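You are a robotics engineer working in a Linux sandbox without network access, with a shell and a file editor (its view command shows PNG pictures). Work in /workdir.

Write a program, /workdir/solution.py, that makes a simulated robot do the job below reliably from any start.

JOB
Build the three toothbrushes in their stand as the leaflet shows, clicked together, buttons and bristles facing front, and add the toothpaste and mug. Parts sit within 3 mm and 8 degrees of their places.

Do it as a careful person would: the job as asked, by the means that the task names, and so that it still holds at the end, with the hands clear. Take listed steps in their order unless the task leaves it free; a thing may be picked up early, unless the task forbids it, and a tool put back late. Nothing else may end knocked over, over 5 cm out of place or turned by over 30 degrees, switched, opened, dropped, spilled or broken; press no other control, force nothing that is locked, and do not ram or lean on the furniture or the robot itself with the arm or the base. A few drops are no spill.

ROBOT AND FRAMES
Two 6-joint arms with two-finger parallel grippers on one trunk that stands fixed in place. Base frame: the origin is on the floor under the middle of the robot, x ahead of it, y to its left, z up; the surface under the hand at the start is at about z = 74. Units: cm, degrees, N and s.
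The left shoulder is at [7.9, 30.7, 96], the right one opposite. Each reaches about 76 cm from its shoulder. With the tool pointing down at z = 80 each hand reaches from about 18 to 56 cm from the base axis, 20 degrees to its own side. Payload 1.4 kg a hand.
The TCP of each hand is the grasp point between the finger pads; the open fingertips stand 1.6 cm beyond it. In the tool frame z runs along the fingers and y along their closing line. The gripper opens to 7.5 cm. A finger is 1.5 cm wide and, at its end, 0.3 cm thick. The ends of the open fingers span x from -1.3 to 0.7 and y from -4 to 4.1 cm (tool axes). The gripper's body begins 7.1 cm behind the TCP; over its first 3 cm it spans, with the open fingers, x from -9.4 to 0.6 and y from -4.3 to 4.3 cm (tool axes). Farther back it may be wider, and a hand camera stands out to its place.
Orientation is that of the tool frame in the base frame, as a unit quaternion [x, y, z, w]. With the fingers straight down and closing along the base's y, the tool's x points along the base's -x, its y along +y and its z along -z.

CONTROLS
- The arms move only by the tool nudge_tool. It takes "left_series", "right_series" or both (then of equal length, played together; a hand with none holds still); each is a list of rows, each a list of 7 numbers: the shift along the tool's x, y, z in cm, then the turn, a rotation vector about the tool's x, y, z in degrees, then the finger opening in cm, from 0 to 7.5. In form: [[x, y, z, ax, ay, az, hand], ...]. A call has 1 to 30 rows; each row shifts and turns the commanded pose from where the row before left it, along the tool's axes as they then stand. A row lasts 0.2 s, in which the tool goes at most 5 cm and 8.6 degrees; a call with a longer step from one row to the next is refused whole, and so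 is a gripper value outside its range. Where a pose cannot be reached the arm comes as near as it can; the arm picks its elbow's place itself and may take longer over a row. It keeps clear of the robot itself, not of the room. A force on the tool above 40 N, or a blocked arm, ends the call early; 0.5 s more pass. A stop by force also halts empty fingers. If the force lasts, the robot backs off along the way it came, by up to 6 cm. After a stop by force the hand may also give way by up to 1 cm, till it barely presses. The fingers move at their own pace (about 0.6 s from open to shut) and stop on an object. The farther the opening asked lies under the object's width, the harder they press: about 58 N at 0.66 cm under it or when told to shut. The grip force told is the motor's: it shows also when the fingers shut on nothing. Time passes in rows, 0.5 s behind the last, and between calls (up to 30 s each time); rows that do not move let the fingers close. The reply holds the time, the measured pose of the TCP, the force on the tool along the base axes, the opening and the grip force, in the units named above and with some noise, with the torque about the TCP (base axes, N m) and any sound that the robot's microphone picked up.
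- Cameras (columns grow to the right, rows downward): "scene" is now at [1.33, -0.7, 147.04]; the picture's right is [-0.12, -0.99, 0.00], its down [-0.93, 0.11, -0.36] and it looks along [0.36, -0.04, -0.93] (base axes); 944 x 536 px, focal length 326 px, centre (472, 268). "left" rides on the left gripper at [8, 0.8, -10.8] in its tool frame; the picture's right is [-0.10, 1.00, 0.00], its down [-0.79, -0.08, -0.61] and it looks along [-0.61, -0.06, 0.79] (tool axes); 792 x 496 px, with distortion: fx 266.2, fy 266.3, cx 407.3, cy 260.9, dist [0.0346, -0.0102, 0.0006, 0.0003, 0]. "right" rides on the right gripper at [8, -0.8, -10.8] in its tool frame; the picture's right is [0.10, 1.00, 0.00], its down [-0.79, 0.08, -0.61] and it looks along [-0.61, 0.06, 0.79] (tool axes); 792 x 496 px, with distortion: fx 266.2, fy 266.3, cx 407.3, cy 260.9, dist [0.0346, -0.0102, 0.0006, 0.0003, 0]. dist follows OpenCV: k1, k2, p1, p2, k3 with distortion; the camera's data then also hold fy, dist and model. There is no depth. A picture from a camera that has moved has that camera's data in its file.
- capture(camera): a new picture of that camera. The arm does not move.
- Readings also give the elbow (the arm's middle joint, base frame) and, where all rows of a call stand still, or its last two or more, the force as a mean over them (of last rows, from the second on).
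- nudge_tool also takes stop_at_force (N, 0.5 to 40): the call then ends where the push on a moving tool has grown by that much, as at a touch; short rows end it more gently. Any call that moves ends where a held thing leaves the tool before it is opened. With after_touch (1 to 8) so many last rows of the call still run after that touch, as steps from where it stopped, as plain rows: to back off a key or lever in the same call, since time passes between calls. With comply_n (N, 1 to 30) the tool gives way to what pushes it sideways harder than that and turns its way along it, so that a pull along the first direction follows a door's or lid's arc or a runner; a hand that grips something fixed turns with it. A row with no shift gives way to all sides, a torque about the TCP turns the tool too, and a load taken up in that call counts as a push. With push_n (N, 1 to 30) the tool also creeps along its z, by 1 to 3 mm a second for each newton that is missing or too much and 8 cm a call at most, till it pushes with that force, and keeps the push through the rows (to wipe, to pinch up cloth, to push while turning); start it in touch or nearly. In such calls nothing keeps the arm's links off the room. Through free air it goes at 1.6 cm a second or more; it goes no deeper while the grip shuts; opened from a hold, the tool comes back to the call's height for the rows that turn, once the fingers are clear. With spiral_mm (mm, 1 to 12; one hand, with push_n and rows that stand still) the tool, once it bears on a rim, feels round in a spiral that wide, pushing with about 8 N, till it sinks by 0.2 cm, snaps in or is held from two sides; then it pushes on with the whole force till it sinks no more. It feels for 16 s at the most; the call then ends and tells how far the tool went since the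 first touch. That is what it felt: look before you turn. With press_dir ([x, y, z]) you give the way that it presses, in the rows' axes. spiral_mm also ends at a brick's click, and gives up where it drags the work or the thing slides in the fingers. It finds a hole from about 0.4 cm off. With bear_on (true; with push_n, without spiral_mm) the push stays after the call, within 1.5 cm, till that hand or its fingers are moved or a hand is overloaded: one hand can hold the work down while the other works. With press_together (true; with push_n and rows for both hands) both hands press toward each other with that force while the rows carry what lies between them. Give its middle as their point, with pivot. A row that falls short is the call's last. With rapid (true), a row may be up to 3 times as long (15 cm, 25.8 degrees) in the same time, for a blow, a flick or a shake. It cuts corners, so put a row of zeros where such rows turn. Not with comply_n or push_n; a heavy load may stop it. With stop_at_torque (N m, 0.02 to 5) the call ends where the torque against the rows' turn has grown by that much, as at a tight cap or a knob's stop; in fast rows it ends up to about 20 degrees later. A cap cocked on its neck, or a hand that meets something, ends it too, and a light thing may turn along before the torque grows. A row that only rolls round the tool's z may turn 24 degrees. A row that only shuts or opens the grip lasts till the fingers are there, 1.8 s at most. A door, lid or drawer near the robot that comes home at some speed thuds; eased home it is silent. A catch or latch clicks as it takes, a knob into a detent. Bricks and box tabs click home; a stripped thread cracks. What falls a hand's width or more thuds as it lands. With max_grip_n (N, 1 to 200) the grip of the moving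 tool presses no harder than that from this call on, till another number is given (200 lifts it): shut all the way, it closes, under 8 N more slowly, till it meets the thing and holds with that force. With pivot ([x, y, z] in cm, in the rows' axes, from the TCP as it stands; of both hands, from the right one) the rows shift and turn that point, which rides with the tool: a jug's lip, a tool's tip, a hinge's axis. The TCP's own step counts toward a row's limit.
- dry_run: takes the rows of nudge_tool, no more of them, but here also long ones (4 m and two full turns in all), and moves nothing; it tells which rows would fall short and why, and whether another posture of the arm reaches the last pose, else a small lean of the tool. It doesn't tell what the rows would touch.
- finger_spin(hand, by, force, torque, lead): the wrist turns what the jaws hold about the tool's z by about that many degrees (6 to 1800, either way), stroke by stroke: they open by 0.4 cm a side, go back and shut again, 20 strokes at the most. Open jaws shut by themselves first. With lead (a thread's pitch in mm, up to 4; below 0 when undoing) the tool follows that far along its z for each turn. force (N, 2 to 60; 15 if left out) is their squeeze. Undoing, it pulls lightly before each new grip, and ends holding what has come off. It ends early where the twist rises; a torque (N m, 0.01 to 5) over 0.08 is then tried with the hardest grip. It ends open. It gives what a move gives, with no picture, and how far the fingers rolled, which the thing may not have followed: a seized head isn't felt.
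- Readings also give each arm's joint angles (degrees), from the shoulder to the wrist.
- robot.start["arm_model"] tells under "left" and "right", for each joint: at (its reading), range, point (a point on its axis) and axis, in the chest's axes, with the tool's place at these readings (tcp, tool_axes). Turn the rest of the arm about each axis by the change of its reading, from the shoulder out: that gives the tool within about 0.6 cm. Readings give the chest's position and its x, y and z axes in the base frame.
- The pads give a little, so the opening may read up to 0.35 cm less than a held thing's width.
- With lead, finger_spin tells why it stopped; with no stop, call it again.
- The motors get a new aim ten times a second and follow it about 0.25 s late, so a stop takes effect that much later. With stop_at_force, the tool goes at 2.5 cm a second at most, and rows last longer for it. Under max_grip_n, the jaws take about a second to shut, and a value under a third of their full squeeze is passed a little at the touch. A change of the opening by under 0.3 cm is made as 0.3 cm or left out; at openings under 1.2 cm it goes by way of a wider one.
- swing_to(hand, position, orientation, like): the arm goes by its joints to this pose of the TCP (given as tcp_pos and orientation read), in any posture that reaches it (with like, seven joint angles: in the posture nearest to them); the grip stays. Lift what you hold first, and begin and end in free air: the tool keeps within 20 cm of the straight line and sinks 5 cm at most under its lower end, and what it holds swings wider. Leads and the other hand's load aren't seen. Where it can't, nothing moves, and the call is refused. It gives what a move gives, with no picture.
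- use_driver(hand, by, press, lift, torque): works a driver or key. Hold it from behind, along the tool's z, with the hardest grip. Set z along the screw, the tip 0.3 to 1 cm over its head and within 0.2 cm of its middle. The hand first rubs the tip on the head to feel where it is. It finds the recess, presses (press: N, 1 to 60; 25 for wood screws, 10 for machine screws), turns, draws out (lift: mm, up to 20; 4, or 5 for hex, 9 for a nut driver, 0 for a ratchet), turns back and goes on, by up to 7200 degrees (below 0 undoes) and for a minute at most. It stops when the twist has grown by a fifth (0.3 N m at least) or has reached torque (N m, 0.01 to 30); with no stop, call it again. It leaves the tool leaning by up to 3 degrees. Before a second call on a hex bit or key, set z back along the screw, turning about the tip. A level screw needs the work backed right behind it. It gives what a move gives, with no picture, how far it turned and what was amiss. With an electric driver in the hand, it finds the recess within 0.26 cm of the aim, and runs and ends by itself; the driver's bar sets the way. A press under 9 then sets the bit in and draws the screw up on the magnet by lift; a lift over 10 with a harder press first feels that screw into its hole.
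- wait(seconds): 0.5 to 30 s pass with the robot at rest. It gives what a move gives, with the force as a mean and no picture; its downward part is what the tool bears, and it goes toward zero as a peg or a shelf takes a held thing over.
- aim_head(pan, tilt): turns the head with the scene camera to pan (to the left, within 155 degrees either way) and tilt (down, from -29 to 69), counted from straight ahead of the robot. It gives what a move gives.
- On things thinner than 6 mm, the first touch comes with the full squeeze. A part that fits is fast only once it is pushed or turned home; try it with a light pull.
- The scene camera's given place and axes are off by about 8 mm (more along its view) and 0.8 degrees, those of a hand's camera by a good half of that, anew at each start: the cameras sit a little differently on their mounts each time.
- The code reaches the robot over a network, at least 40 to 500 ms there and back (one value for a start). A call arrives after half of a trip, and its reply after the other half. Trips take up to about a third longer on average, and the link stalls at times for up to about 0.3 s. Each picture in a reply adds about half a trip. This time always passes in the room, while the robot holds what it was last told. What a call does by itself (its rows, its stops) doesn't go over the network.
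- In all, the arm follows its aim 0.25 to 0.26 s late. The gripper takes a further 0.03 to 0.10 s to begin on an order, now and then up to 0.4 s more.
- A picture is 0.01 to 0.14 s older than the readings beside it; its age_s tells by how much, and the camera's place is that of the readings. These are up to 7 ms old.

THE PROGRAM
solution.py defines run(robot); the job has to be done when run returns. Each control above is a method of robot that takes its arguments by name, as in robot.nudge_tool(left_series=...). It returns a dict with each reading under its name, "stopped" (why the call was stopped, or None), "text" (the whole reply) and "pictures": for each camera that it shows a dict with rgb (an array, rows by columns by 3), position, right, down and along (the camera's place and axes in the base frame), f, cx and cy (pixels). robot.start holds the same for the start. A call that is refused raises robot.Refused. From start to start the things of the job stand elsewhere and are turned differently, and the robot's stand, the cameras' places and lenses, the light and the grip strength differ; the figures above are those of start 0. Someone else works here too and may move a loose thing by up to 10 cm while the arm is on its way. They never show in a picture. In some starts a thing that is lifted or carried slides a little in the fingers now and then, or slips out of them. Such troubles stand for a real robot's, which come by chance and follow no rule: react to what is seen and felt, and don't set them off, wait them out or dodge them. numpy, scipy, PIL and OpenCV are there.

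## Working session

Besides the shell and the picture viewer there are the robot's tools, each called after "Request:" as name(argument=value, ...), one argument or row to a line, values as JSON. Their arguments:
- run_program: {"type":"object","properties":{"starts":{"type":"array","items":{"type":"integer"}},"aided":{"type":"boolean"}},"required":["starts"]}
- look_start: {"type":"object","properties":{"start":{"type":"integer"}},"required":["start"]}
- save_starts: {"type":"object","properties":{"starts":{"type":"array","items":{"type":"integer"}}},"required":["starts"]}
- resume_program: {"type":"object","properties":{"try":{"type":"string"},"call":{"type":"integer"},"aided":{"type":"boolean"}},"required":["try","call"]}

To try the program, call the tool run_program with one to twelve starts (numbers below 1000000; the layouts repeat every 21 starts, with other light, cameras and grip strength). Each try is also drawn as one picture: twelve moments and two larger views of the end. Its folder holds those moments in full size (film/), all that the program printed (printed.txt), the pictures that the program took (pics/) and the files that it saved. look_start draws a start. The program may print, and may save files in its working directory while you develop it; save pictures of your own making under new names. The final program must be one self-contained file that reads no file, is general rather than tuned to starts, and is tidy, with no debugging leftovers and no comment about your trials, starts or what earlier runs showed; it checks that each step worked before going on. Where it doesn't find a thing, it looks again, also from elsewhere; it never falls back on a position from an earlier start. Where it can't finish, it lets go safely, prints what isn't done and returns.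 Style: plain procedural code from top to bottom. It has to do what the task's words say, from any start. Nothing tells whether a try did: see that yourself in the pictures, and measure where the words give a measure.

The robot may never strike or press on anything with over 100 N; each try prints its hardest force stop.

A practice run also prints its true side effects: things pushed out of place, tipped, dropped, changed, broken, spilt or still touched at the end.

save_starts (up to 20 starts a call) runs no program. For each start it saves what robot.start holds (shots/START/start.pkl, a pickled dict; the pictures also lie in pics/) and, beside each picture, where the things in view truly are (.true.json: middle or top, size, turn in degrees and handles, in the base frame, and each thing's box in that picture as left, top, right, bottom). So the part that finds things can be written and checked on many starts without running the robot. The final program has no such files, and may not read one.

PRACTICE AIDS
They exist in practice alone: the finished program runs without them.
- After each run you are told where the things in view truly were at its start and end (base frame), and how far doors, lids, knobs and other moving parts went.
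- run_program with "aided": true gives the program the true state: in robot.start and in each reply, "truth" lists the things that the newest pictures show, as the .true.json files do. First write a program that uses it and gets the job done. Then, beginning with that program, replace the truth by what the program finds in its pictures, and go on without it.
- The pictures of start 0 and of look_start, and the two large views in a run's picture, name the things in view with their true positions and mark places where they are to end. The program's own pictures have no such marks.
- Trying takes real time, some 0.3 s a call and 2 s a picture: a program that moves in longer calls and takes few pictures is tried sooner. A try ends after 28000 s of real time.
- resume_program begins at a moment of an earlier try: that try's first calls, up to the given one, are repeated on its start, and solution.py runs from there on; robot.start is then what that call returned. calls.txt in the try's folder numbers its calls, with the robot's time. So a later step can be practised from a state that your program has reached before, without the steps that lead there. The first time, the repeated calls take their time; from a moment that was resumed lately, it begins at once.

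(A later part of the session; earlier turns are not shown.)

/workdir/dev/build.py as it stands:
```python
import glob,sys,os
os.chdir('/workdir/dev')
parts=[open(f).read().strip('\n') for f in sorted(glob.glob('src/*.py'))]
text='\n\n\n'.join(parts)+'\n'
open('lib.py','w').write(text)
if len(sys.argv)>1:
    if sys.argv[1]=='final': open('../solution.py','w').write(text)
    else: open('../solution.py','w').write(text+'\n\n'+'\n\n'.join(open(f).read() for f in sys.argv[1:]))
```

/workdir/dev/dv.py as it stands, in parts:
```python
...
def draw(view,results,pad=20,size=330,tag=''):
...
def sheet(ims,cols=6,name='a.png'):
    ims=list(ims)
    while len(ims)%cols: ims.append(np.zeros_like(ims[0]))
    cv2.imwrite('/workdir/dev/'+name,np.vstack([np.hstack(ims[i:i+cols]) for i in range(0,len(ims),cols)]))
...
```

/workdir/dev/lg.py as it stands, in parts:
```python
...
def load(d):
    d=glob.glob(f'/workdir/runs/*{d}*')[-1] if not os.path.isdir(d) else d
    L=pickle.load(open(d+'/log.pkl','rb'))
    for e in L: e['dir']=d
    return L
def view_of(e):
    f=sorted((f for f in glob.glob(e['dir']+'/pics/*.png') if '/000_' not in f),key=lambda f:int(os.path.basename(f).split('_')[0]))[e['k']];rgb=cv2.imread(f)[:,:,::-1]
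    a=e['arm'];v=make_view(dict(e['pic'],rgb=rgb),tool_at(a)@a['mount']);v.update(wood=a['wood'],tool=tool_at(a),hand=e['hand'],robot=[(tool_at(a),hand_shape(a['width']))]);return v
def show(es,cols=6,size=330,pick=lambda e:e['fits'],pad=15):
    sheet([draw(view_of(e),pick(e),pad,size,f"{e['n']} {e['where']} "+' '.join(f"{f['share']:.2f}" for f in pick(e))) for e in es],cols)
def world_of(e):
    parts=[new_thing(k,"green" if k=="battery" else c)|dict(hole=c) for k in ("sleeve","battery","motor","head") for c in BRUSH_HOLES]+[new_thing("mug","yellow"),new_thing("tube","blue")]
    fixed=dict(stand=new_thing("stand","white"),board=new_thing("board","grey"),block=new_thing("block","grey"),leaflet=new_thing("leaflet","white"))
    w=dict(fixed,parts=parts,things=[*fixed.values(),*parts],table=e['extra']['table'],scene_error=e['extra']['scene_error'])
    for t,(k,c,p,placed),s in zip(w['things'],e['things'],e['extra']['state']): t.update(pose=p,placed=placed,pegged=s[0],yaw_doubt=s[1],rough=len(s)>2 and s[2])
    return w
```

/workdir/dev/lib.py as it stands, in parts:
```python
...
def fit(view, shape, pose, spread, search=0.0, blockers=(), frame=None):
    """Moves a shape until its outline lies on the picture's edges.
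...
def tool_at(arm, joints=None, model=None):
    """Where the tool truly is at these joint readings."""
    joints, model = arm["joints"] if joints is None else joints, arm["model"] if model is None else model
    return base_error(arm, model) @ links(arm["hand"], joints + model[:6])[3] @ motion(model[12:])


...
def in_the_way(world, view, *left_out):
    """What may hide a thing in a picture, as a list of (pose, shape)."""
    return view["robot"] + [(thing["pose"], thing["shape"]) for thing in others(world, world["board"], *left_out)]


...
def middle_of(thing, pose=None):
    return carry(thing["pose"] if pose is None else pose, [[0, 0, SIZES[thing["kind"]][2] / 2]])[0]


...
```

View /workdir/dev/a.png

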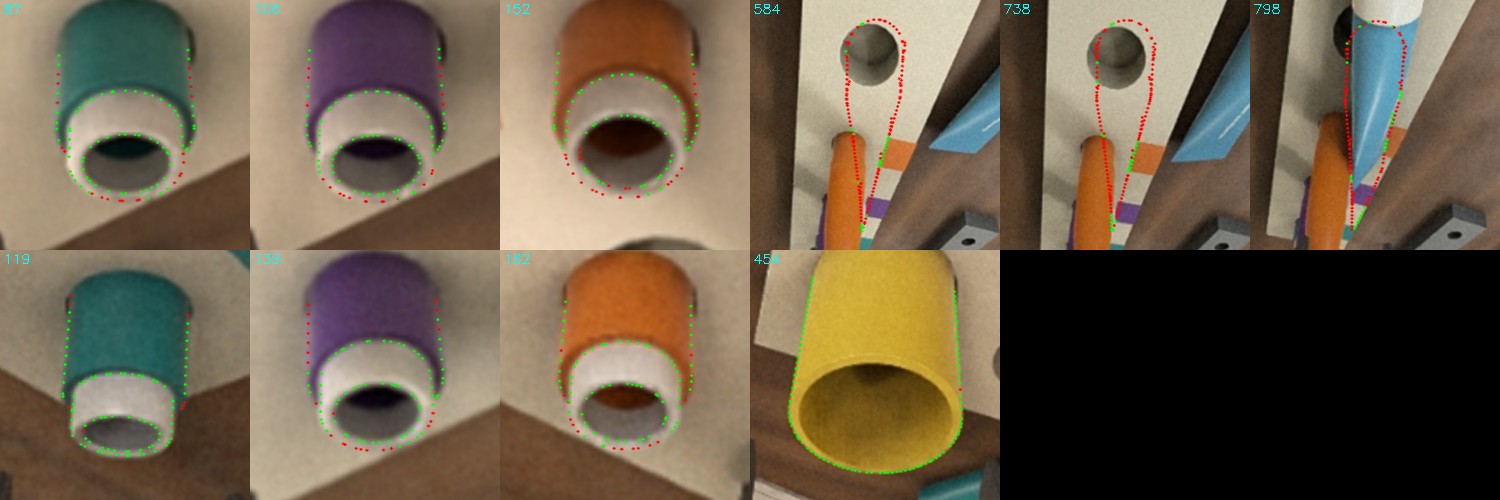

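```bash
cd /workdir/runs; grep -A26 "== tube.b right head 27" 023_start66/notes.txt | cut -c1-180; grep -A16 "== sleeve.o left head 30" 023_start66/notes.txt | tail -7| cut -c1-180; cd ../dev; python3 - <<'E'
from lg import *
L=load('023_start66')
es=[e for e in L if 560<e['n']<585]
show(es,6,300,lambda e:e['fits'][:1],40)
E
```

```text
== tube.b right head 27 pitch 30 cost 1.4   call 560
  see 562 True 0.85 0.83 [ 0.08 -0.07 -0.03  1.55] |true [ 0.27 -0.03  0.06] z74.0 t0 y-0
  see 564 True 0.82 0.83 [ 0.    0.11 -0.06 -0.64] |true [ 0.29 -0.14  0.11] z74.0 t0 y1
  load 567 w 1.25 0.80 0.85 0.82 0.82 0.80 foot [-0.    0.11 -0.09] rot [ 0.54 -0.14 -0.45] |true [ 0.24 -0.08  0.2 ] z76.6 t1 y1
  load 570 w 1.25 0.69 0.83 0.83 0.83 0.77 foot [ 0.36  0.01 -0.42] rot [-0.07 -2.12 -4.21] |true [ 0.12 -0.1   0.47] z78.7 t1 y5
  seat 1.00 base [-0.04  0.05] foot [-0.09 -0.07  1.46]
  load 572 w 1.25 0.83 0.83 0.81 0.81 0.74 foot [ 0.04  0.01 -0.05] rot [ 0.1  -0.33 -0.91] |true [ 0.06 -0.15  0.55] z77.9 t3 y6
  seat 0.98 base [-0.03  0.09] foot [0.06 0.06 0.69]
  SINK 574 1.5 aim [-0.01  0.01 -0.34] from [-0.07  0.1   0.53] end [-0.08  0.25 -0.65] 
  SINK 575 0.5 aim [-0.03  0.1  -2.14] from [-0.08  0.25 -0.65] end [ 1.21 -0.37 -1.02] 
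  SINK 577 1.5 aim [-0.18  0.01 -0.34] from [-0.13 -0.15  1.02] end [-0.19  0.2  -0.59] 
  SINK 578 0.5 aim [-0.18  0.08 -2.14] from [-0.19  0.2  -0.59] end [ 1.09 -0.42 -1.  ] 
  SINK 580 1.5 aim [ 0.16  0.01 -0.34] from [ 0.13 -0.04  0.82] end [ 0.08  0.37 -0.88] 
  SINK 581 0.5 aim [ 0.14  0.14 -2.13] from [ 0.08  0.37 -0.88] end [ 0.4  -0.02 -1.77] 
  see 584 False 0.40 0.15 [0. 0. 0. 0.] |true [-9.66 -0.67 -5.8 ] z72.5 t95 y80
  NOT HOME 584
  END True placed False
  INSPECT 589 tube.b True [38.85 -8.32 75.6 ] tilt 94 to 87 |true [-0.06  0.03 -0.3 ] z72.5 t95 y-1
== tube.b left head -93 pitch 42 cost 9.2 FALLEN rel 52 level 4.1 open 5.2 relay [38. 24.] tilt 0 call 590
  see 594 True 0.81 0.81 [-0.44 -0.22 -0.27 -0.25] |true [0.15 0.27 0.01] z72.5 t95 y1
  see 596 True 0.58 0.58 [-0.    0.05  0.1  -0.05] |true [ 0.15  0.23 -0.05] z72.5 t95 y1
  load 599 w 2.99 0.90 foot [-0.05 -0.02 -0.05] rot [ 3.76 -0.09  0.79] |true [ 0.16  0.25 -0.03] z74.7 t94 y-0
  load 603 w 2.99 0.93 foot [ 0.01  0.04 -0.  ] rot [ 0.2  -0.07 -0.19] |true [0.12 0.13 0.03] z75.7 t1 y2
  SINK 605 short [ 0.15 -0.    0.77]
  END True placed False
  see 610 True 0.93 0.94 [ 0.01 -0.01 -0.04 -6.5 ] |true [-0.09 -0.09  0.01] z74.0 t0 y0
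  TURN 610 tube.b doubt 1.8 |true [-0.09 -0.09  0.01] z74.0 t0 y0
  SINK 149 0.5 aim [-0.01  0.04 -1.55] from [-0.03  0.01 -0.85] end [ 0.04 -0.04 -1.67] 
  see 152 False 0.73 0.73 [0. 0. 0. 0.] |true [-0.09  0.06  0.  ] z74.8 t0
  NOT HOME 152
  END True placed False
  INSPECT 159 sleeve.o True [47.53 -1.2  77.2 ] tilt 0 to 0 |true [0.06 0.06 0.  ] z74.8 t0
== battery.t left head -2 pitch 20 cost 0.2   call 161
  see 163 True 0.93 0.93 [-0.13  0.17  0.    0.  ] |true [0.17 0.06 0.05] z74.0 t0
```

View /workdir/dev/a.png

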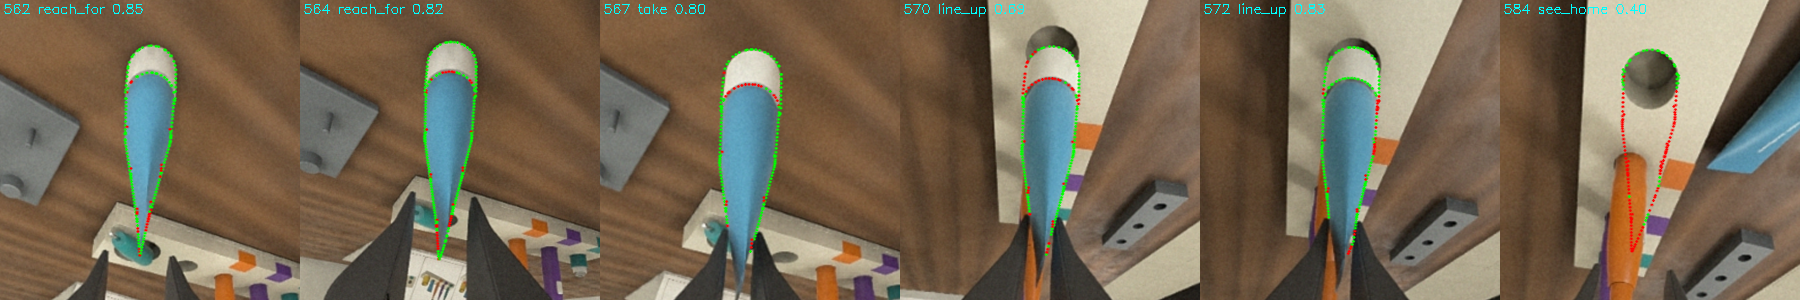

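```bash
cd /workdir/dev; cat > t52.py <<'E'
from lg import *
ims=[];D=[]
for d in ('022_start53','022_start55','022_start56','022_start65','023_start66'):
    L=load(d)
    for e in L:
        T=[t for t in e['truth'] or [] if t['name']=='toothpaste tube']
        p=e['things'][17][2]
        if not T or p is None: continue
        v=view_of(e) if norm((tool_at(e['arm'])-p)[:3,3])<22 and not e['load'] and T[0]['tilt']<1 and norm(middle_of(dict(kind='tube'),p)-T[0]['centre'])<1 else None
        if v is None: continue
        w=world_of(e);t=w['things'][17]
        r=fit(v,t['shape'],p,[.5,.5,.2,.3,.3,4],1,in_the_way(w,v,t))
        if r['count']>60:
            D.append((v,r['pose'],in_the_way(w,v,t),T[0]));ims.append(draw(v,[r],10,400,f"{d[-2:]} {e['n']} {r['share']:.2f}"))
print(len(D));pickle.dump(D,open('/tmp/tube.pkl','wb'))
sheet(ims[::max(1,len(ims)//8)][:8],4)
E
python3 build.py; python3 t52.py
```

```text
20
```

View /workdir/dev/a.png

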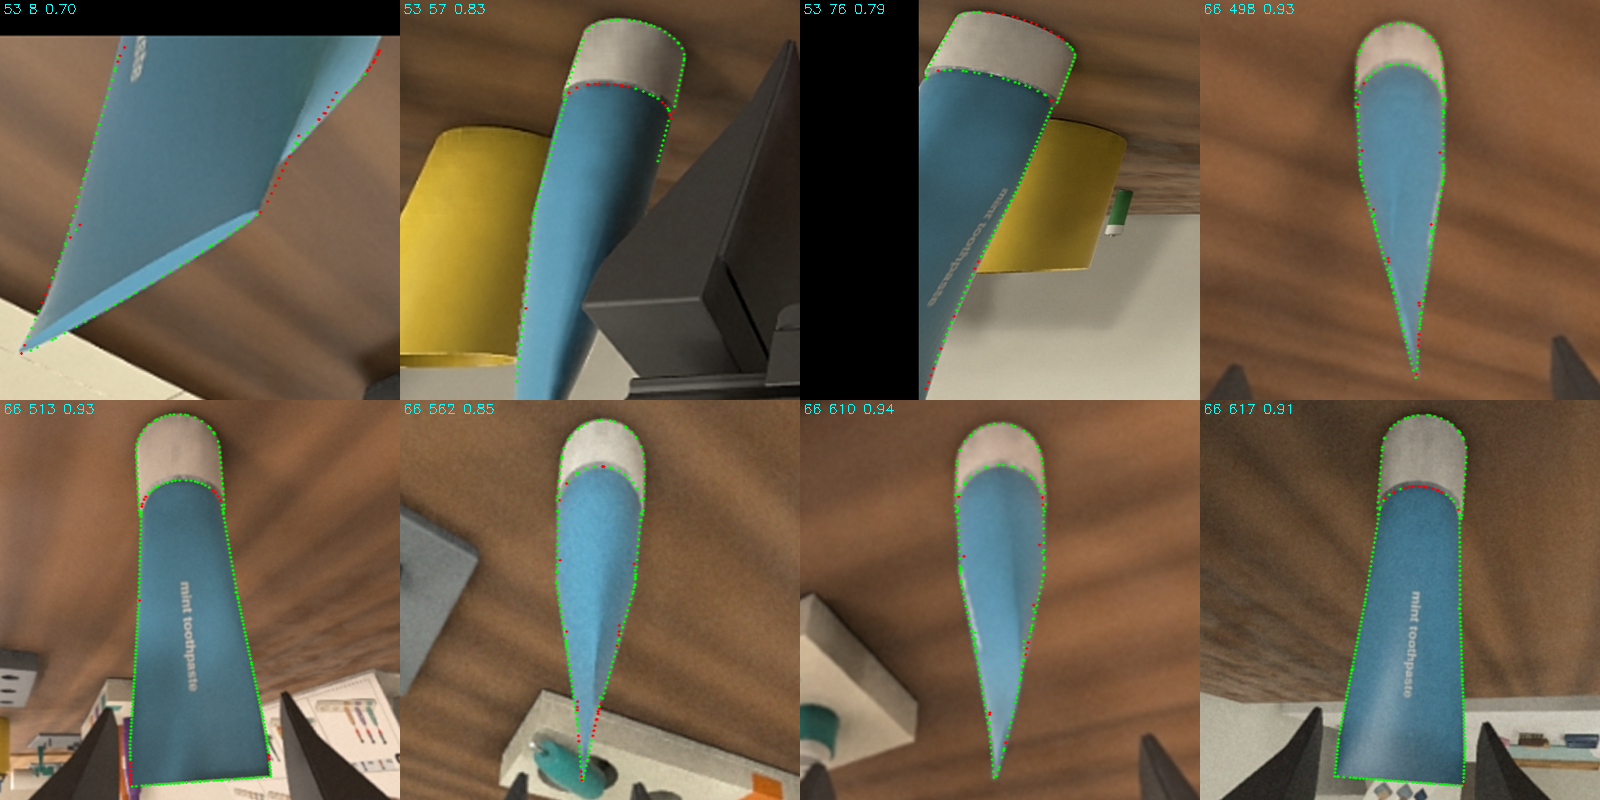

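```bash
cd /workdir/dev; ls -la . src; wc -l src/*.py; cat build.py; cat ed.py
```

```text
.:
total 11120
drwxr-xr-x 7 agent agent    4096 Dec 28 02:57 .
drwxr-xr-x 7 agent agent    4096 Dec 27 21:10 ..
drwxr-xr-x 2 agent agent    4096 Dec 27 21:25 __pycache__
-rw-r--r-- 1 agent agent 1395060 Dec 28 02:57 a.png
-rw-r--r-- 1 agent agent 1814152 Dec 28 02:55 b.png
-rw-r--r-- 1 agent agent    9783 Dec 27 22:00 ba.py
-rw-r--r-- 1 agent agent    3735 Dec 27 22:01 baf.py
-rw-r--r-- 1 agent agent     374 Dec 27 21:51 build.py
-rw-r--r-- 1 agent agent    2016 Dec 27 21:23 cal.py
-rw-r--r-- 1 agent agent  205457 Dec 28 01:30 dry2.pkl
-rw-r--r-- 1 agent agent     300 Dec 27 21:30 dump.py
-rw-r--r-- 1 agent agent    1399 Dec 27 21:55 dv.py
-rw-r--r-- 1 agent agent     284 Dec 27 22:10 e1.py
-rw-r--r-- 1 agent agent     374 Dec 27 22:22 e2.py
-rw-r--r-- 1 agent agent    5022 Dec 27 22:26 e3.py
-rw-r--r-- 1 agent agent    1658 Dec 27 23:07 e4.py
-rw-r--r-- 1 agent agent   19657 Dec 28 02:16 e5.py
-rw-r--r-- 1 agent agent   24160 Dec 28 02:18 e6.py
-rw-r--r-- 1 agent agent    4036 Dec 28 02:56 e7.py
-rw-r--r-- 1 agent agent     559 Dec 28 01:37 ed.py
-rw-r--r-- 1 agent agent    2151 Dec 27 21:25 ex.py
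-rw-r--r-- 1 agent agent 1701123 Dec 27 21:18 fits.pkl
-rw-r--r-- 1 agent agent    4773 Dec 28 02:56 hooks.py
-rw-r--r-- 1 agent agent    2948 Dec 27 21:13 k.py
-rw-r--r-- 1 agent agent    1079 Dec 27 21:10 kin.py
-rw-r--r-- 1 agent agent    1419 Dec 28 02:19 lg.py
-rw-r--r-- 1 agent agent   88847 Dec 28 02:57 lib.py
-rw-r--r-- 1 agent agent    3100 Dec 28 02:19 log.py
-rw-r--r-- 1 agent agent     806 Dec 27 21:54 m.py
-rw-r--r-- 1 agent agent     875 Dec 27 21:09 mont.py
-rw-r--r-- 1 agent agent 2462639 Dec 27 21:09 mont0.png
-rw-r--r-- 1 agent agent  847196 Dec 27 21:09 mont18.png
-rw-r--r-- 1 agent agent 2407284 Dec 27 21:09 mont9.png
-rwxr-xr-x 1 agent agent     185 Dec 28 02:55 n.sh
-rw-r--r-- 1 agent agent    1971 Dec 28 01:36 o1.txt
-rw-r--r-- 1 agent agent     110 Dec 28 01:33 o2.txt
drwxr-xr-x 2 agent agent    4096 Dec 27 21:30 p
drwxr-xr-x 2 agent agent    4096 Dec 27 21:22 p6
-rw-r--r-- 1 agent agent    1129 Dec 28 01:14 restore.py
-rw-r--r-- 1 agent agent    1593 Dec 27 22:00 shape.pkl
drwxr-xr-x 2 agent agent    4096 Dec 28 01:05 src
drwxr-xr-x 2 agent agent    4096 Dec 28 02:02 src_022
-rw-r--r-- 1 agent agent     492 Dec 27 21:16 t1.py
-rw-r--r-- 1 agent agent    1415 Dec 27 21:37 t10.py
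-rw-r--r-- 1 agent agent    1041 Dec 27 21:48 t11.py
-rw-r--r-- 1 agent agent     427 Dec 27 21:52 t12.py
-rw-r--r-- 1 agent agent    1746 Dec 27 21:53 t13.py
-rw-r--r-- 1 agent agent    1786 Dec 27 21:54 t14.py
-rw-r--r-- 1 agent agent    1648 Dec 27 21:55 t15.py
-rw-r--r-- 1 agent agent    3748 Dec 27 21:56 t16.py
-rw-r--r-- 1 agent agent     381 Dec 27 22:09 t17.py
-rw-r--r-- 1 agent agent    1789 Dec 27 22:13 t18.py
-rw-r--r-- 1 agent agent     599 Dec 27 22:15 t19.py
-rw-r--r-- 1 agent agent     904 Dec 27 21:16 t2.py
-rw-r--r-- 1 agent agent    1475 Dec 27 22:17 t20.py
-rw-r--r-- 1 agent agent     784 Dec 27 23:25 t20b.py
-rw-r--r-- 1 agent agent     866 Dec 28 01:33 t20c.py
-rw-r--r-- 1 agent agent     501 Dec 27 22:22 t21.py
-rw-r--r-- 1 agent agent     678 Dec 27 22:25 t22.py
-rw-r--r-- 1 agent agent     217 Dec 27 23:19 t23.py
-rw-r--r-- 1 agent agent     407 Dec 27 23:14 t24.py
-rw-r--r-- 1 agent agent     799 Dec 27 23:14 t25.py
-rw-r--r-- 1 agent agent     670 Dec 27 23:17 t26.py
-rw-r--r-- 1 agent agent    1553 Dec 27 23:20 t27.py
-rw-r--r-- 1 agent agent     498 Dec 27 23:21 t28.py
-rw-r--r-- 1 agent agent     579 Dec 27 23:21 t29.py
-rw-r--r-- 1 agent agent    3198 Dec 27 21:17 t3.py
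-rw-r--r-- 1 agent agent     357 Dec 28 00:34 t30.py
-rw-r--r-- 1 agent agent     623 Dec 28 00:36 t31.py
-rw-r--r-- 1 agent agent     354 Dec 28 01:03 t32.py
-rw-r--r-- 1 agent agent    3128 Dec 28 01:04 t33.py
-rw-r--r-- 1 agent agent     838 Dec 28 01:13 t34.py
-rw-r--r-- 1 agent agent     372 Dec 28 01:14 t35.py
-rw-r--r-- 1 agent agent     414 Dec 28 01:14 t36.py
-rw-r--r-- 1 agent agent     348 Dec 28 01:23 t37.py
-rw-r--r-- 1 agent agent    1292 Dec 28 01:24 t38.py
-rw-r--r-- 1 agent agent    3116 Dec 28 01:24 t39.py
-rw-r--r-- 1 agent agent    1101 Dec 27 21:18 t4.py
-rw-r--r-- 1 agent agent    1860 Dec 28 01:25 t40.py
-rw-r--r-- 1 agent agent     799 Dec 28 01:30 t41.py
-rw-r--r-- 1 agent agent    2167 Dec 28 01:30 t42.py
-rw-r--r-- 1 agent agent     671 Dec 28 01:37 t43.py
-rw-r--r-- 1 agent agent     441 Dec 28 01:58 t44.py
-rw-r--r-- 1 agent agent    1604 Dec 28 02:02 t45.py
-rw-r--r-- 1 agent agent     435 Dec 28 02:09 t46.py
-rw-r--r-- 1 agent agent     514 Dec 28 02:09 t47.py
-rw-r--r-- 1 agent agent     738 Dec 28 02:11 t48.py
-rw-r--r-- 1 agent agent    1030 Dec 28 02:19 t49.py
-rw-r--r-- 1 agent agent    2035 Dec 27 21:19 t5.py
-rw-r--r-- 1 agent agent     420 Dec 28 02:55 t50.py
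-rw-r--r-- 1 agent agent     397 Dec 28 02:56 t51.py
-rw-r--r-- 1 agent agent     837 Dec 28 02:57 t52.py
-rw-r--r-- 1 agent agent    2399 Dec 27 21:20 t6.py
-rw-r--r-- 1 agent agent     238 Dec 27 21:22 t7.py
-rw-r--r-- 1 agent agent    1223 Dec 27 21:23 t8.py
-rw-r--r-- 1 agent agent     647 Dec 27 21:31 t9.py
-rw-r--r-- 1 agent agent    1895 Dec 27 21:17 v.py
-rw-r--r-- 1 agent agent    1930 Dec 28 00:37 x1.py
-rw-r--r-- 1 agent agent     437 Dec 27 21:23 x10.pkl
-rw-r--r-- 1 agent agent    2037 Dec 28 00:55 x2.py
-rw-r--r-- 1 agent agent     779 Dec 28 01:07 x3.py
-rw-r--r-- 1 agent agent    1299 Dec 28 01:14 x4.py
-rw-r--r-- 1 agent agent    1203 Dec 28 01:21 x5.py
-rw-r--r-- 1 agent agent    1072 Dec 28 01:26 x6.py
-rw-r--r-- 1 agent agent    1249 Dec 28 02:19 x7.py

src:
total 124
drwxr-xr-x 2 agent agent  4096 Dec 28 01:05 .
drwxr-xr-x 7 agent agent  4096 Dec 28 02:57 ..
-rw-r--r-- 1 agent agent  4180 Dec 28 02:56 00_head.py
-rw-r--r-- 1 agent agent  5090 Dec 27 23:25 10_geometry.py
-rw-r--r-- 1 agent agent  4622 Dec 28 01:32 20_shapes.py
-rw-r--r-- 1 agent agent 11595 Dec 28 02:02 30_vision.py
-rw-r--r-- 1 agent agent  5795 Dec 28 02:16 40_arm.py
-rw-r--r-- 1 agent agent 13440 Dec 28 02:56 50_scene.py
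-rw-r--r-- 1 agent agent  3513 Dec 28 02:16 60_plan.py
-rw-r--r-- 1 agent agent  8712 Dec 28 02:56 61_legs.py
-rw-r--r-- 1 agent agent  6160 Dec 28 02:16 70_sight.py
-rw-r--r-- 1 agent agent 10519 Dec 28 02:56 75_survey.py
-rw-r--r-- 1 agent agent 12549 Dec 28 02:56 80_work.py
-rw-r--r-- 1 agent agent  2650 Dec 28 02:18 90_run.py
   79 src/00_head.py
  125 src/10_geometry.py
   86 src/20_shapes.py
  220 src/30_vision.py
  116 src/40_arm.py
  257 src/50_scene.py
   64 src/60_plan.py
  151 src/61_legs.py
  123 src/70_sight.py
  201 src/75_survey.py
  279 src/80_work.py
   64 src/90_run.py
 1765 total
import glob,sys,os
os.chdir('/workdir/dev')
parts=[open(f).read().strip('\n') for f in sorted(glob.glob('src/*.py'))]
text='\n\n\n'.join(parts)+'\n'
open('lib.py','w').write(text)
if len(sys.argv)>1:
    if sys.argv[1]=='final': open('../solution.py','w').write(text)
    else: open('../solution.py','w').write(text+'\n\n'+'\n\n'.join(open(f).read() for f in sys.argv[1:]))
def sub(f,old,new):
    f='/workdir/dev/src/'+[x for x in __import__('os').listdir('/workdir/dev/src') if x.startswith(f)][0]
    s=open(f).read();assert s.count(old)==1,(f,old,s.count(old));open(f,'w').write(s.replace(old,new))
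def redef(f,name,new):
    import re
    f='/workdir/dev/src/'+[x for x in __import__('os').listdir('/workdir/dev/src') if x.startswith(f)][0]
    s=open(f).read();a=s.index(f'def {name}(');m=re.search(r'\n\n\n(def |# ---)',s[a:]);b=a+m.start() if m else len(s)
    open(f,'w').write(s[:a]+new.strip('\n')+(s[b:] if m else '\n'))
```

```bash
cd /workdir/dev; cat src/0*.py src/1*.py src/2*.py
```

```text
"""Builds three toothbrushes in their stand and adds the toothpaste and the mug.

Units are cm, degrees and N. Poses are 4 x 4 matrices; a thing's own frame has its origin in
the middle of its foot, z up along its axis and its front toward -y.
"""
import cv2
import numpy as np
from numpy.linalg import inv, norm
from scipy.optimize import least_squares
from scipy.spatial import ConvexHull
from scipy.spatial.transform import Rotation

TABLE, TRUNK_RADIUS, CHEST_ROOM = 74.0, 11.0, 18.5

# The arms.
SIDE = {"left": 1, "right": -1}
ARM_BASE = {"left": np.array([6.0, 30, 96]), "right": np.array([6.0, -30, 96])}
UPPER_ARM, FOREARM, WRIST_LINK = 26.4, np.array([24.5, 0, 6]), 7.4
WRIST_CENTRE = np.array([-4.4, 0, -16.63])
FINGERS_DOWN = np.diag([-1.0, 1, -1, 1])
JOINT_RANGE = np.array([[-110, -60, 22, -88, -88, -118], [110, 118, 155, 88, 88, 118]])
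STIFFNESS = np.radians([75, 75, 75, 10, 10, 10])
FRICTION = np.array([0.15, 0.35, -0.3, 0.2, 0.2, 0.2])
MODEL_SPREAD = np.repeat([3.5, 3.5, 1.0, 1.0, 0.5, 0.5], 3)
PARKED = {"left": np.array([60.0, 0, 95, 80, 0, 0]), "right": np.array([-60.0, 0, 95, 80, 0, 0])}

# Colours: direction from grey in the plane of log(red / green) and log(blue / green), how far
# the direction may stray, and the least distance from grey.
HUES = {"teal": (183, 17, 0.35), "blue": (155, 15, 0.22), "purple": (59, 28, 0.3),
        "green": (228, 24, 0.3), "yellow": (277, 10, 0.55), "orange": (300, 12, 0.78)}
WOOD_TINT = np.array([0.29, -0.31])
EDGE_BLUR = 0.3

# The stand and what goes into it.
BRUSH_HOLES = {"teal": (-13.5, 0.4), "purple": (-7.2, 0.4), "orange": (-0.9, 0.4)}
TUBE_HOLE, MUG_HOLE = (5.4, 0.4), (12.5, 0.0)
STAND_TOP, HOLE_FLOOR, BOARD_TOP = 2.8, 0.8, 0.77
PEG_ROWS, PEG_PITCH = {"motor": 3.5, "head": -3.5}, 6.5
PEG_SIZES = {"motor": (0, 0, 1.65, 0.9), "head": (0, 0, 2.6, 0.25)}
SLABS = ("stand", "board", "block")
TURN_PERIOD = {"motor": 360, "head": 360, "tube": 180}
MARK_HEIGHTS = {"motor": 4.2, "head": 6.8, "tube": 11.0}

# Each thing as a rounded box: half its length and width without the rounding, its height, the rounding.
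SIZES = {"stand": (17, 4.25, 2.8, 0), "board": (9.35, 5.92, 0.8, 0), "block": (7.5, 2, 1.8, 0),
         "sleeve": (0, 0, 4.8, 1.2), "battery": (0, 0, 4.9, 0.7), "motor": (0, 0, 10.4, 1.25),
         "head": (0, 0.3, 7.5, 0.7), "mug": (0, 0, 8.5, 2.8), "tube": (0.7, 0, 12.6, 1.6),
         "leaflet": (21.5, 0.2, 30, 0)}
LEAFLET_LEAN = 24

# For each part: the height of the grip over its foot, its width there and the grip's force; then
# the height of its foot over the table where it is clear of its seat, where it meets the seat's
# rim, where the hand lets go and where it is home.
HANDLING = ("grip", "width", "force", "hover", "rim", "release", "home")
PARTS = {"sleeve": (3.7, 2.4, 200, 3.6, 2.8, 1.2, 0.8),
         "battery": (4.1, 1.4, 200, 6.35, 5.56, 3.6, 1.2),
         "motor": (5.4, 2.45, 200, 6.7, 5.56, 4.8, 4.8),
         "head": (3.15, 1.05, 200, 16.0, 15.2, 13.25, 13.25),
         "mug": (7.0, 5.6, 15, 3.6, 2.8, 0.7, 0.8),
         "tube": (11.0, 1.3, 8, 3.6, 2.8, 0.7, 0.8)}
GOES_ON = {"battery": "sleeve", "motor": "sleeve", "head": "motor"}
STEPS = (["sleeve"], ["battery"], ["motor"], ["head"], ["mug", "tube"])

# Grips: the hand's pitch against a part's axis, and the heights at which a fallen part may be held.
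PITCHES = (0, 10, 20, 30, 37, 44, 50, 54, 58, 62)
FALLEN_PITCHES = (52, 57, 62, 75, 90, 105, 120)
FALLEN_GRIPS = {"sleeve": (1.5, 2.5, 3.4), "battery": (1.5, 2.6, 3.6), "motor": (2, 3.5, 5, 6.5),
                "head": (1.2, 2.1, 3), "mug": (2.5, 4.5, 6.5), "tube": (1.5, 4, 5.5)}
LIFT, RELAY_COST = 3.0, 5

# Where a part is tried over its seat, round by round (along the hand's heading and across it),
# and the pushes that follow each other until it clicks.
FEELS = 0.17 * np.array([[(0, 0), (-1, 0), (1, 0), (-0.3, 0.9), (-0.3, -0.9)],
                         [(0, 0), (-2, 0), (2, 0), (-1.3, 1), (-1.3, -1)],
                         [(-0.5, 0), (-3, 0), (0.7, 1.1), (0.7, -1.1), (-2.3, 0)]]) - [0.09, 0]
PUSHES = (25, 33, 42)

# A part is given up after so many steps of work on it, or so many that led nowhere.
MOST_TRIES, MOST_STALLS = 30, 4
# ---------------------------------------------------------------- poses

def spin(axis, degrees):
    """Turns about the x, y or z axis (0, 1, 2) as 4 x 4 matrices."""
    angle = np.radians(degrees)
    i, j = (axis + 1) % 3, (axis + 2) % 3
    pose = np.zeros(np.shape(angle) + (4, 4)) + np.eye(4)
    pose[..., i, i] = pose[..., j, j] = np.cos(angle)
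    pose[..., j, i] = np.sin(angle)
    pose[..., i, j] = -np.sin(angle)
    return pose


def shift(offset):
    offset = np.asarray(offset, float)
    pose = np.zeros(offset.shape[:-1] + (4, 4)) + np.eye(4)
    pose[..., :3, 3] = offset
    return pose


def motion(step):
    """The pose of a shift (cm) followed by a rotation vector (degrees)."""
    pose = shift(step[:3])
    pose[:3, :3] = cv2.Rodrigues(np.radians(np.asarray(step[3:], float)))[0]
    return pose


def step_between(start, end):
    """The shift and rotation vector, in the axes of start, that lead to end."""
    pose = inv(start) @ end
    return np.concatenate([pose[..., :3, 3], Rotation.from_matrix(pose[..., :3, :3]).as_rotvec(degrees=True)], -1)


def carry(pose, points):
    return np.asarray(points) @ np.swapaxes(pose[..., :3, :3], -1, -2) + pose[..., None, :3, 3]


def upright(place, yaw=0.0):
    return shift(place) @ spin(2, yaw)


def lifted(pose, height):
    return shift([0, 0, height]) @ pose


def yaw_of(pose):
    return np.degrees(np.arctan2(pose[1, 0], pose[0, 0]))


def tilt_of(pose):
    return np.degrees(np.arccos(np.clip(pose[2, 2], -1, 1)))


def wrap(degrees, period=360):
    return (degrees + period / 2) % period - period / 2


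def unit(vectors):
    return vectors / (norm(vectors, axis=-1, keepdims=True) + 1e-12)


def slopes(function, at, size=1e-3):
    """A function's value and its Jacobian."""
    value = function(at)
    return value, np.stack([function(at + size * e) - value for e in np.eye(len(at))], -1) / size


# ---------------------------------------------------------------- the arms' geometry

def links(hand, joints):
    """Poses of the elbow, the wrist's first joint, the wrist's centre and the tool."""
    q = np.moveaxis(np.asarray(joints, float), -1, 0)
    elbow = shift(ARM_BASE[hand]) @ spin(2, q[0]) @ shift([2, 0, 0]) @ spin(1, q[1]) @ shift([0, 0, UPPER_ARM])
    knuckle = elbow @ spin(1, q[2] - 90) @ shift(FOREARM)
    wrist = knuckle @ spin(1, q[3] - 90) @ shift([0, 0, -WRIST_LINK]) @ spin(0, q[4]) @ spin(2, q[5])
    return elbow, knuckle, wrist, wrist @ FINGERS_DOWN @ shift(-WRIST_CENTRE)


def solve_joints(hand, tool):
    """The joint angles of tool poses; the elbow is straight where the arm is too short."""
    wrist = carry(tool, [WRIST_CENTRE])[..., 0, :] - ARM_BASE[hand]
    heading = np.degrees(np.arctan2(wrist[..., 1], wrist[..., 0]))
    local = spin(2, -heading) @ tool @ FINGERS_DOWN
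    lean = np.arctan2(-local[..., 0, 2], local[..., 2, 2])
    sway = -np.degrees(np.arcsin(np.clip(local[..., 1, 2], -1, 1)))
    rolled = spin(0, -sway) @ spin(1, np.degrees(lean)) @ local
    out = np.hypot(wrist[..., 0], wrist[..., 1]) - 2 - WRIST_LINK * np.sin(lean)
    up = wrist[..., 2] + WRIST_LINK * np.cos(lean)
    fore = norm(FOREARM)
    cosine = (out ** 2 + up ** 2 - UPPER_ARM ** 2 - fore ** 2) / (2 * UPPER_ARM * fore)
    bend = np.arccos(np.clip(cosine, -1, 1))
    shoulder = np.degrees(np.arctan2(out, up) - np.arctan2(fore * np.sin(bend), UPPER_ARM + fore * np.cos(bend)))
    elbow = np.degrees(bend + np.arctan2(FOREARM[2], FOREARM[0]))
    return np.stack([heading, shoulder, elbow, 180 - np.degrees(lean) - shoulder - elbow, sway,
                     np.degrees(np.arctan2(rolled[..., 1, 0], rolled[..., 0, 0]))], -1)


def joint_room(joints):
    """Degrees left to the nearest joint limit."""
    return np.minimum(joints - JOINT_RANGE[0], JOINT_RANGE[1] - joints).min(-1)


def hand_pose(place, yaw, pitch):
    """The tool at a place, heading along yaw, its fingers raised by pitch from straight down."""
    return shift(place) @ spin(2, yaw) @ spin(1, -np.asarray(pitch)) @ FINGERS_DOWN


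def jacobian(hand, joints):
    """Shift (cm) and turn (degrees) of the tool along the base axes for a degree of each joint."""
    tool = links(hand, joints)[3]
    moved = links(hand, joints + 1e-3 * np.eye(6))[3]
    turns = Rotation.from_matrix(moved[:, :3, :3] @ tool[:3, :3].T).as_rotvec(degrees=True)
    return np.c_[moved[:, :3, 3] - tool[:3, 3], turns].T / 1e-3


def read_joints(hand, reply):
    """Joint angles from a reply, sharpened by the finer reading of the tool's pose."""
    told, side = reply[hand + "_joint angles"], SIDE[hand]
    joints = np.array([-side * told[0], told[1], told[3], told[4], side * (told[5] - 90), side * told[6]])
    tool = links(hand, joints)[3]
    turn = Rotation.from_quat(reply[hand + "_orientation"]) * Rotation.from_matrix(tool[:3, :3].T)
    miss = np.r_[reply[hand + "_tcp_pos"] - tool[:3, 3], turn.as_rotvec(degrees=True)]
    weights = np.repeat([6.0, 0.9], 3)
    rows = jacobian(hand, joints) * weights[:, None]
    return joints + np.linalg.solve(rows.T @ rows + np.eye(6), rows.T @ (miss * weights))
# ---------------------------------------------------------------- shapes, as sets of convex solids

def solid(points, colour, traced=True):
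    """The convex hull of points. The outline of a traced solid is looked for in pictures."""
    points = np.asarray(points, float)
    hull = ConvexHull(points)
    faces = hull.equations
    edges, sides = [], []
    for face, (corners, others) in enumerate(zip(hull.simplices, hull.neighbors)):
        for k, other in enumerate(others):
            if other > face and faces[face, :3] @ faces[other, :3] < 1 - 1e-9:
                edges.append(points[np.delete(corners, k)])
                sides.append(faces[[face, other]])
    middle = (points.min(0) + points.max(0)) / 2
    return dict(colour=colour, traced=traced, points=points[hull.vertices], planes=np.unique(faces.round(7), axis=0),
                edges=np.array(edges), sides=np.array(sides), middle=middle, size=norm(points - middle, axis=1).max())


def lathe(profile, centre=(0, 0)):
    """Rings of points around a vertical axis, one for each (height, radius)."""
    angles = np.linspace(0, 2 * np.pi, 40, endpoint=False)
    return np.concatenate([np.c_[centre[0] + radius * np.cos(angles), centre[1] + radius * np.sin(angles),
                                 np.full(40, height)] for height, radius in profile])


def box(xs, ys, zs):
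    return np.array([(x, y, z) for x in xs for y in ys for z in zs])


def hole(centre, radius, height):
    return solid(lathe([(height - 0.01, radius), (height + 0.01, radius)], centre), "shade")


def stand_shape():
    xs, ys = (-17, 17), (-4.25, 4.25)
    shape = [solid(box(xs, ys, (0, STAND_TOP - 0.02)), None, False),
             solid(box(xs, ys, (STAND_TOP - 0.02, STAND_TOP)), "white"),
             hole(TUBE_HOLE, 1.66, STAND_TOP), hole(MUG_HOLE, 2.86, STAND_TOP)]
    for colour, (x, y) in BRUSH_HOLES.items():
        shape.append(hole((x, y), 1.26, STAND_TOP))
        shape.append(solid(box((x - 1.4, x + 1.4), (-4.27, -2.19), (STAND_TOP - 0.01, STAND_TOP + 0.02)), colour))
        shape.append(solid(box((x - 1.4, x + 1.4), (-4.27, -4.2), (0.5, STAND_TOP)), colour, False))
    return shape


def part_shape(kind, colour):
    if kind == "sleeve":
        return [solid(lathe([(0, 1.03), (0.17, 1.195), (4, 1.195)]), colour),
                solid(lathe([(4, 0.97), (4.76, 0.97)]), "white"), hole((0, 0), 0.745, 4.76)]
    if kind == "battery":
        return [solid(lathe([(0, 0.645), (0.05, 0.695), (3.85, 0.695)]), colour),
                solid(lathe([(3.85, 0.695), (4.86, 0.695)]), "white")]
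    if kind == "motor":
        return [solid(lathe([(0, 1.24), (1.3, 1.25), (5.55, 1.215), (8.41, 0.875)]), colour),
                solid(lathe([(8.41, 0.245), (10.28, 0.245), (10.4, 0.14)]), "steel"),
                solid(box((-0.39, 0.39), (-1.32, -1.1), (3.32, 4.98)), "white")]
    if kind == "head":
        disc = carry(shift([0, 0, 6.8]) @ spin(0, 90), lathe([(-0.32, 0.68), (0.21, 0.68), (1.09, 0.605)]))
        return [solid(lathe([(0, 0.688), (2.1, 0.615), (4.4, 0.385)]), colour),
                solid(lathe([(4.4, 0.385), (6.25, 0.335)]), colour), solid(disc, "white")]
    if kind == "tube":
        sections = ((2.58, 1.52, 1.52), (6.15, 1.81, 1.35), (8.65, 2.09, 0.85), (11.15, 2.37, 0.34), (12.65, 2.4, 0.06))
        rings = [lathe([(height, 1)]) * [x, y, 1] for height, x, y in sections]
        return [*(solid(np.r_[low, high], colour) for low, high in zip(rings, rings[1:])),
                solid(lathe([(0, 1.43), (0.17, 1.6), (2.5, 1.6), (2.58, 1.53)]), "white")]
    if kind == "mug":
        return [solid(lathe([(0, 2.55), (0.25, 2.8), (8.49, 2.8)]), colour)]
    x, y, height, _ = SIZES[kind]
    return [solid(box((-x, x), (-y, y), (0, height)), colour)]


def hand_shape(opening):
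    """The fingers and the gripper's body in the tool frame."""
    shape = [solid(box((-9.4, 0.6), (-4.8, 4.8), (-12, -7.1)), "black", False)]
    joint = [(0.53, 0, -0.6), (0.53, 0.56, -0.6), (-2.5, 0, -0.6), (-2.5, 0.36, -0.6)]
    tip = np.r_[box((0.35, -0.79), (0, 0.31), (1.6,)), joint]
    root = np.r_[joint, [(0.7, 2.4, -4), (0.7, 2.7, -7.1), (0.7, 0.2, -7.1), (-9.4, 0.2, -7.1), (-9.4, 1.5, -7.1)]]
    for side in (1, -1):
        shape.append(solid((tip + [0, opening / 2, 0]) * [1, side, 1], "black"))
        shape.append(solid((root + [0, opening / 2, 0]) * [1, side, 1], "black", False))
    return shape


def shadow_shape(opening):
    """The gap between the fingers, where a held part is too dark to make out."""
    return [solid(np.concatenate([piece["points"] for piece in hand_shape(opening)[1:]]), None, False)]
```

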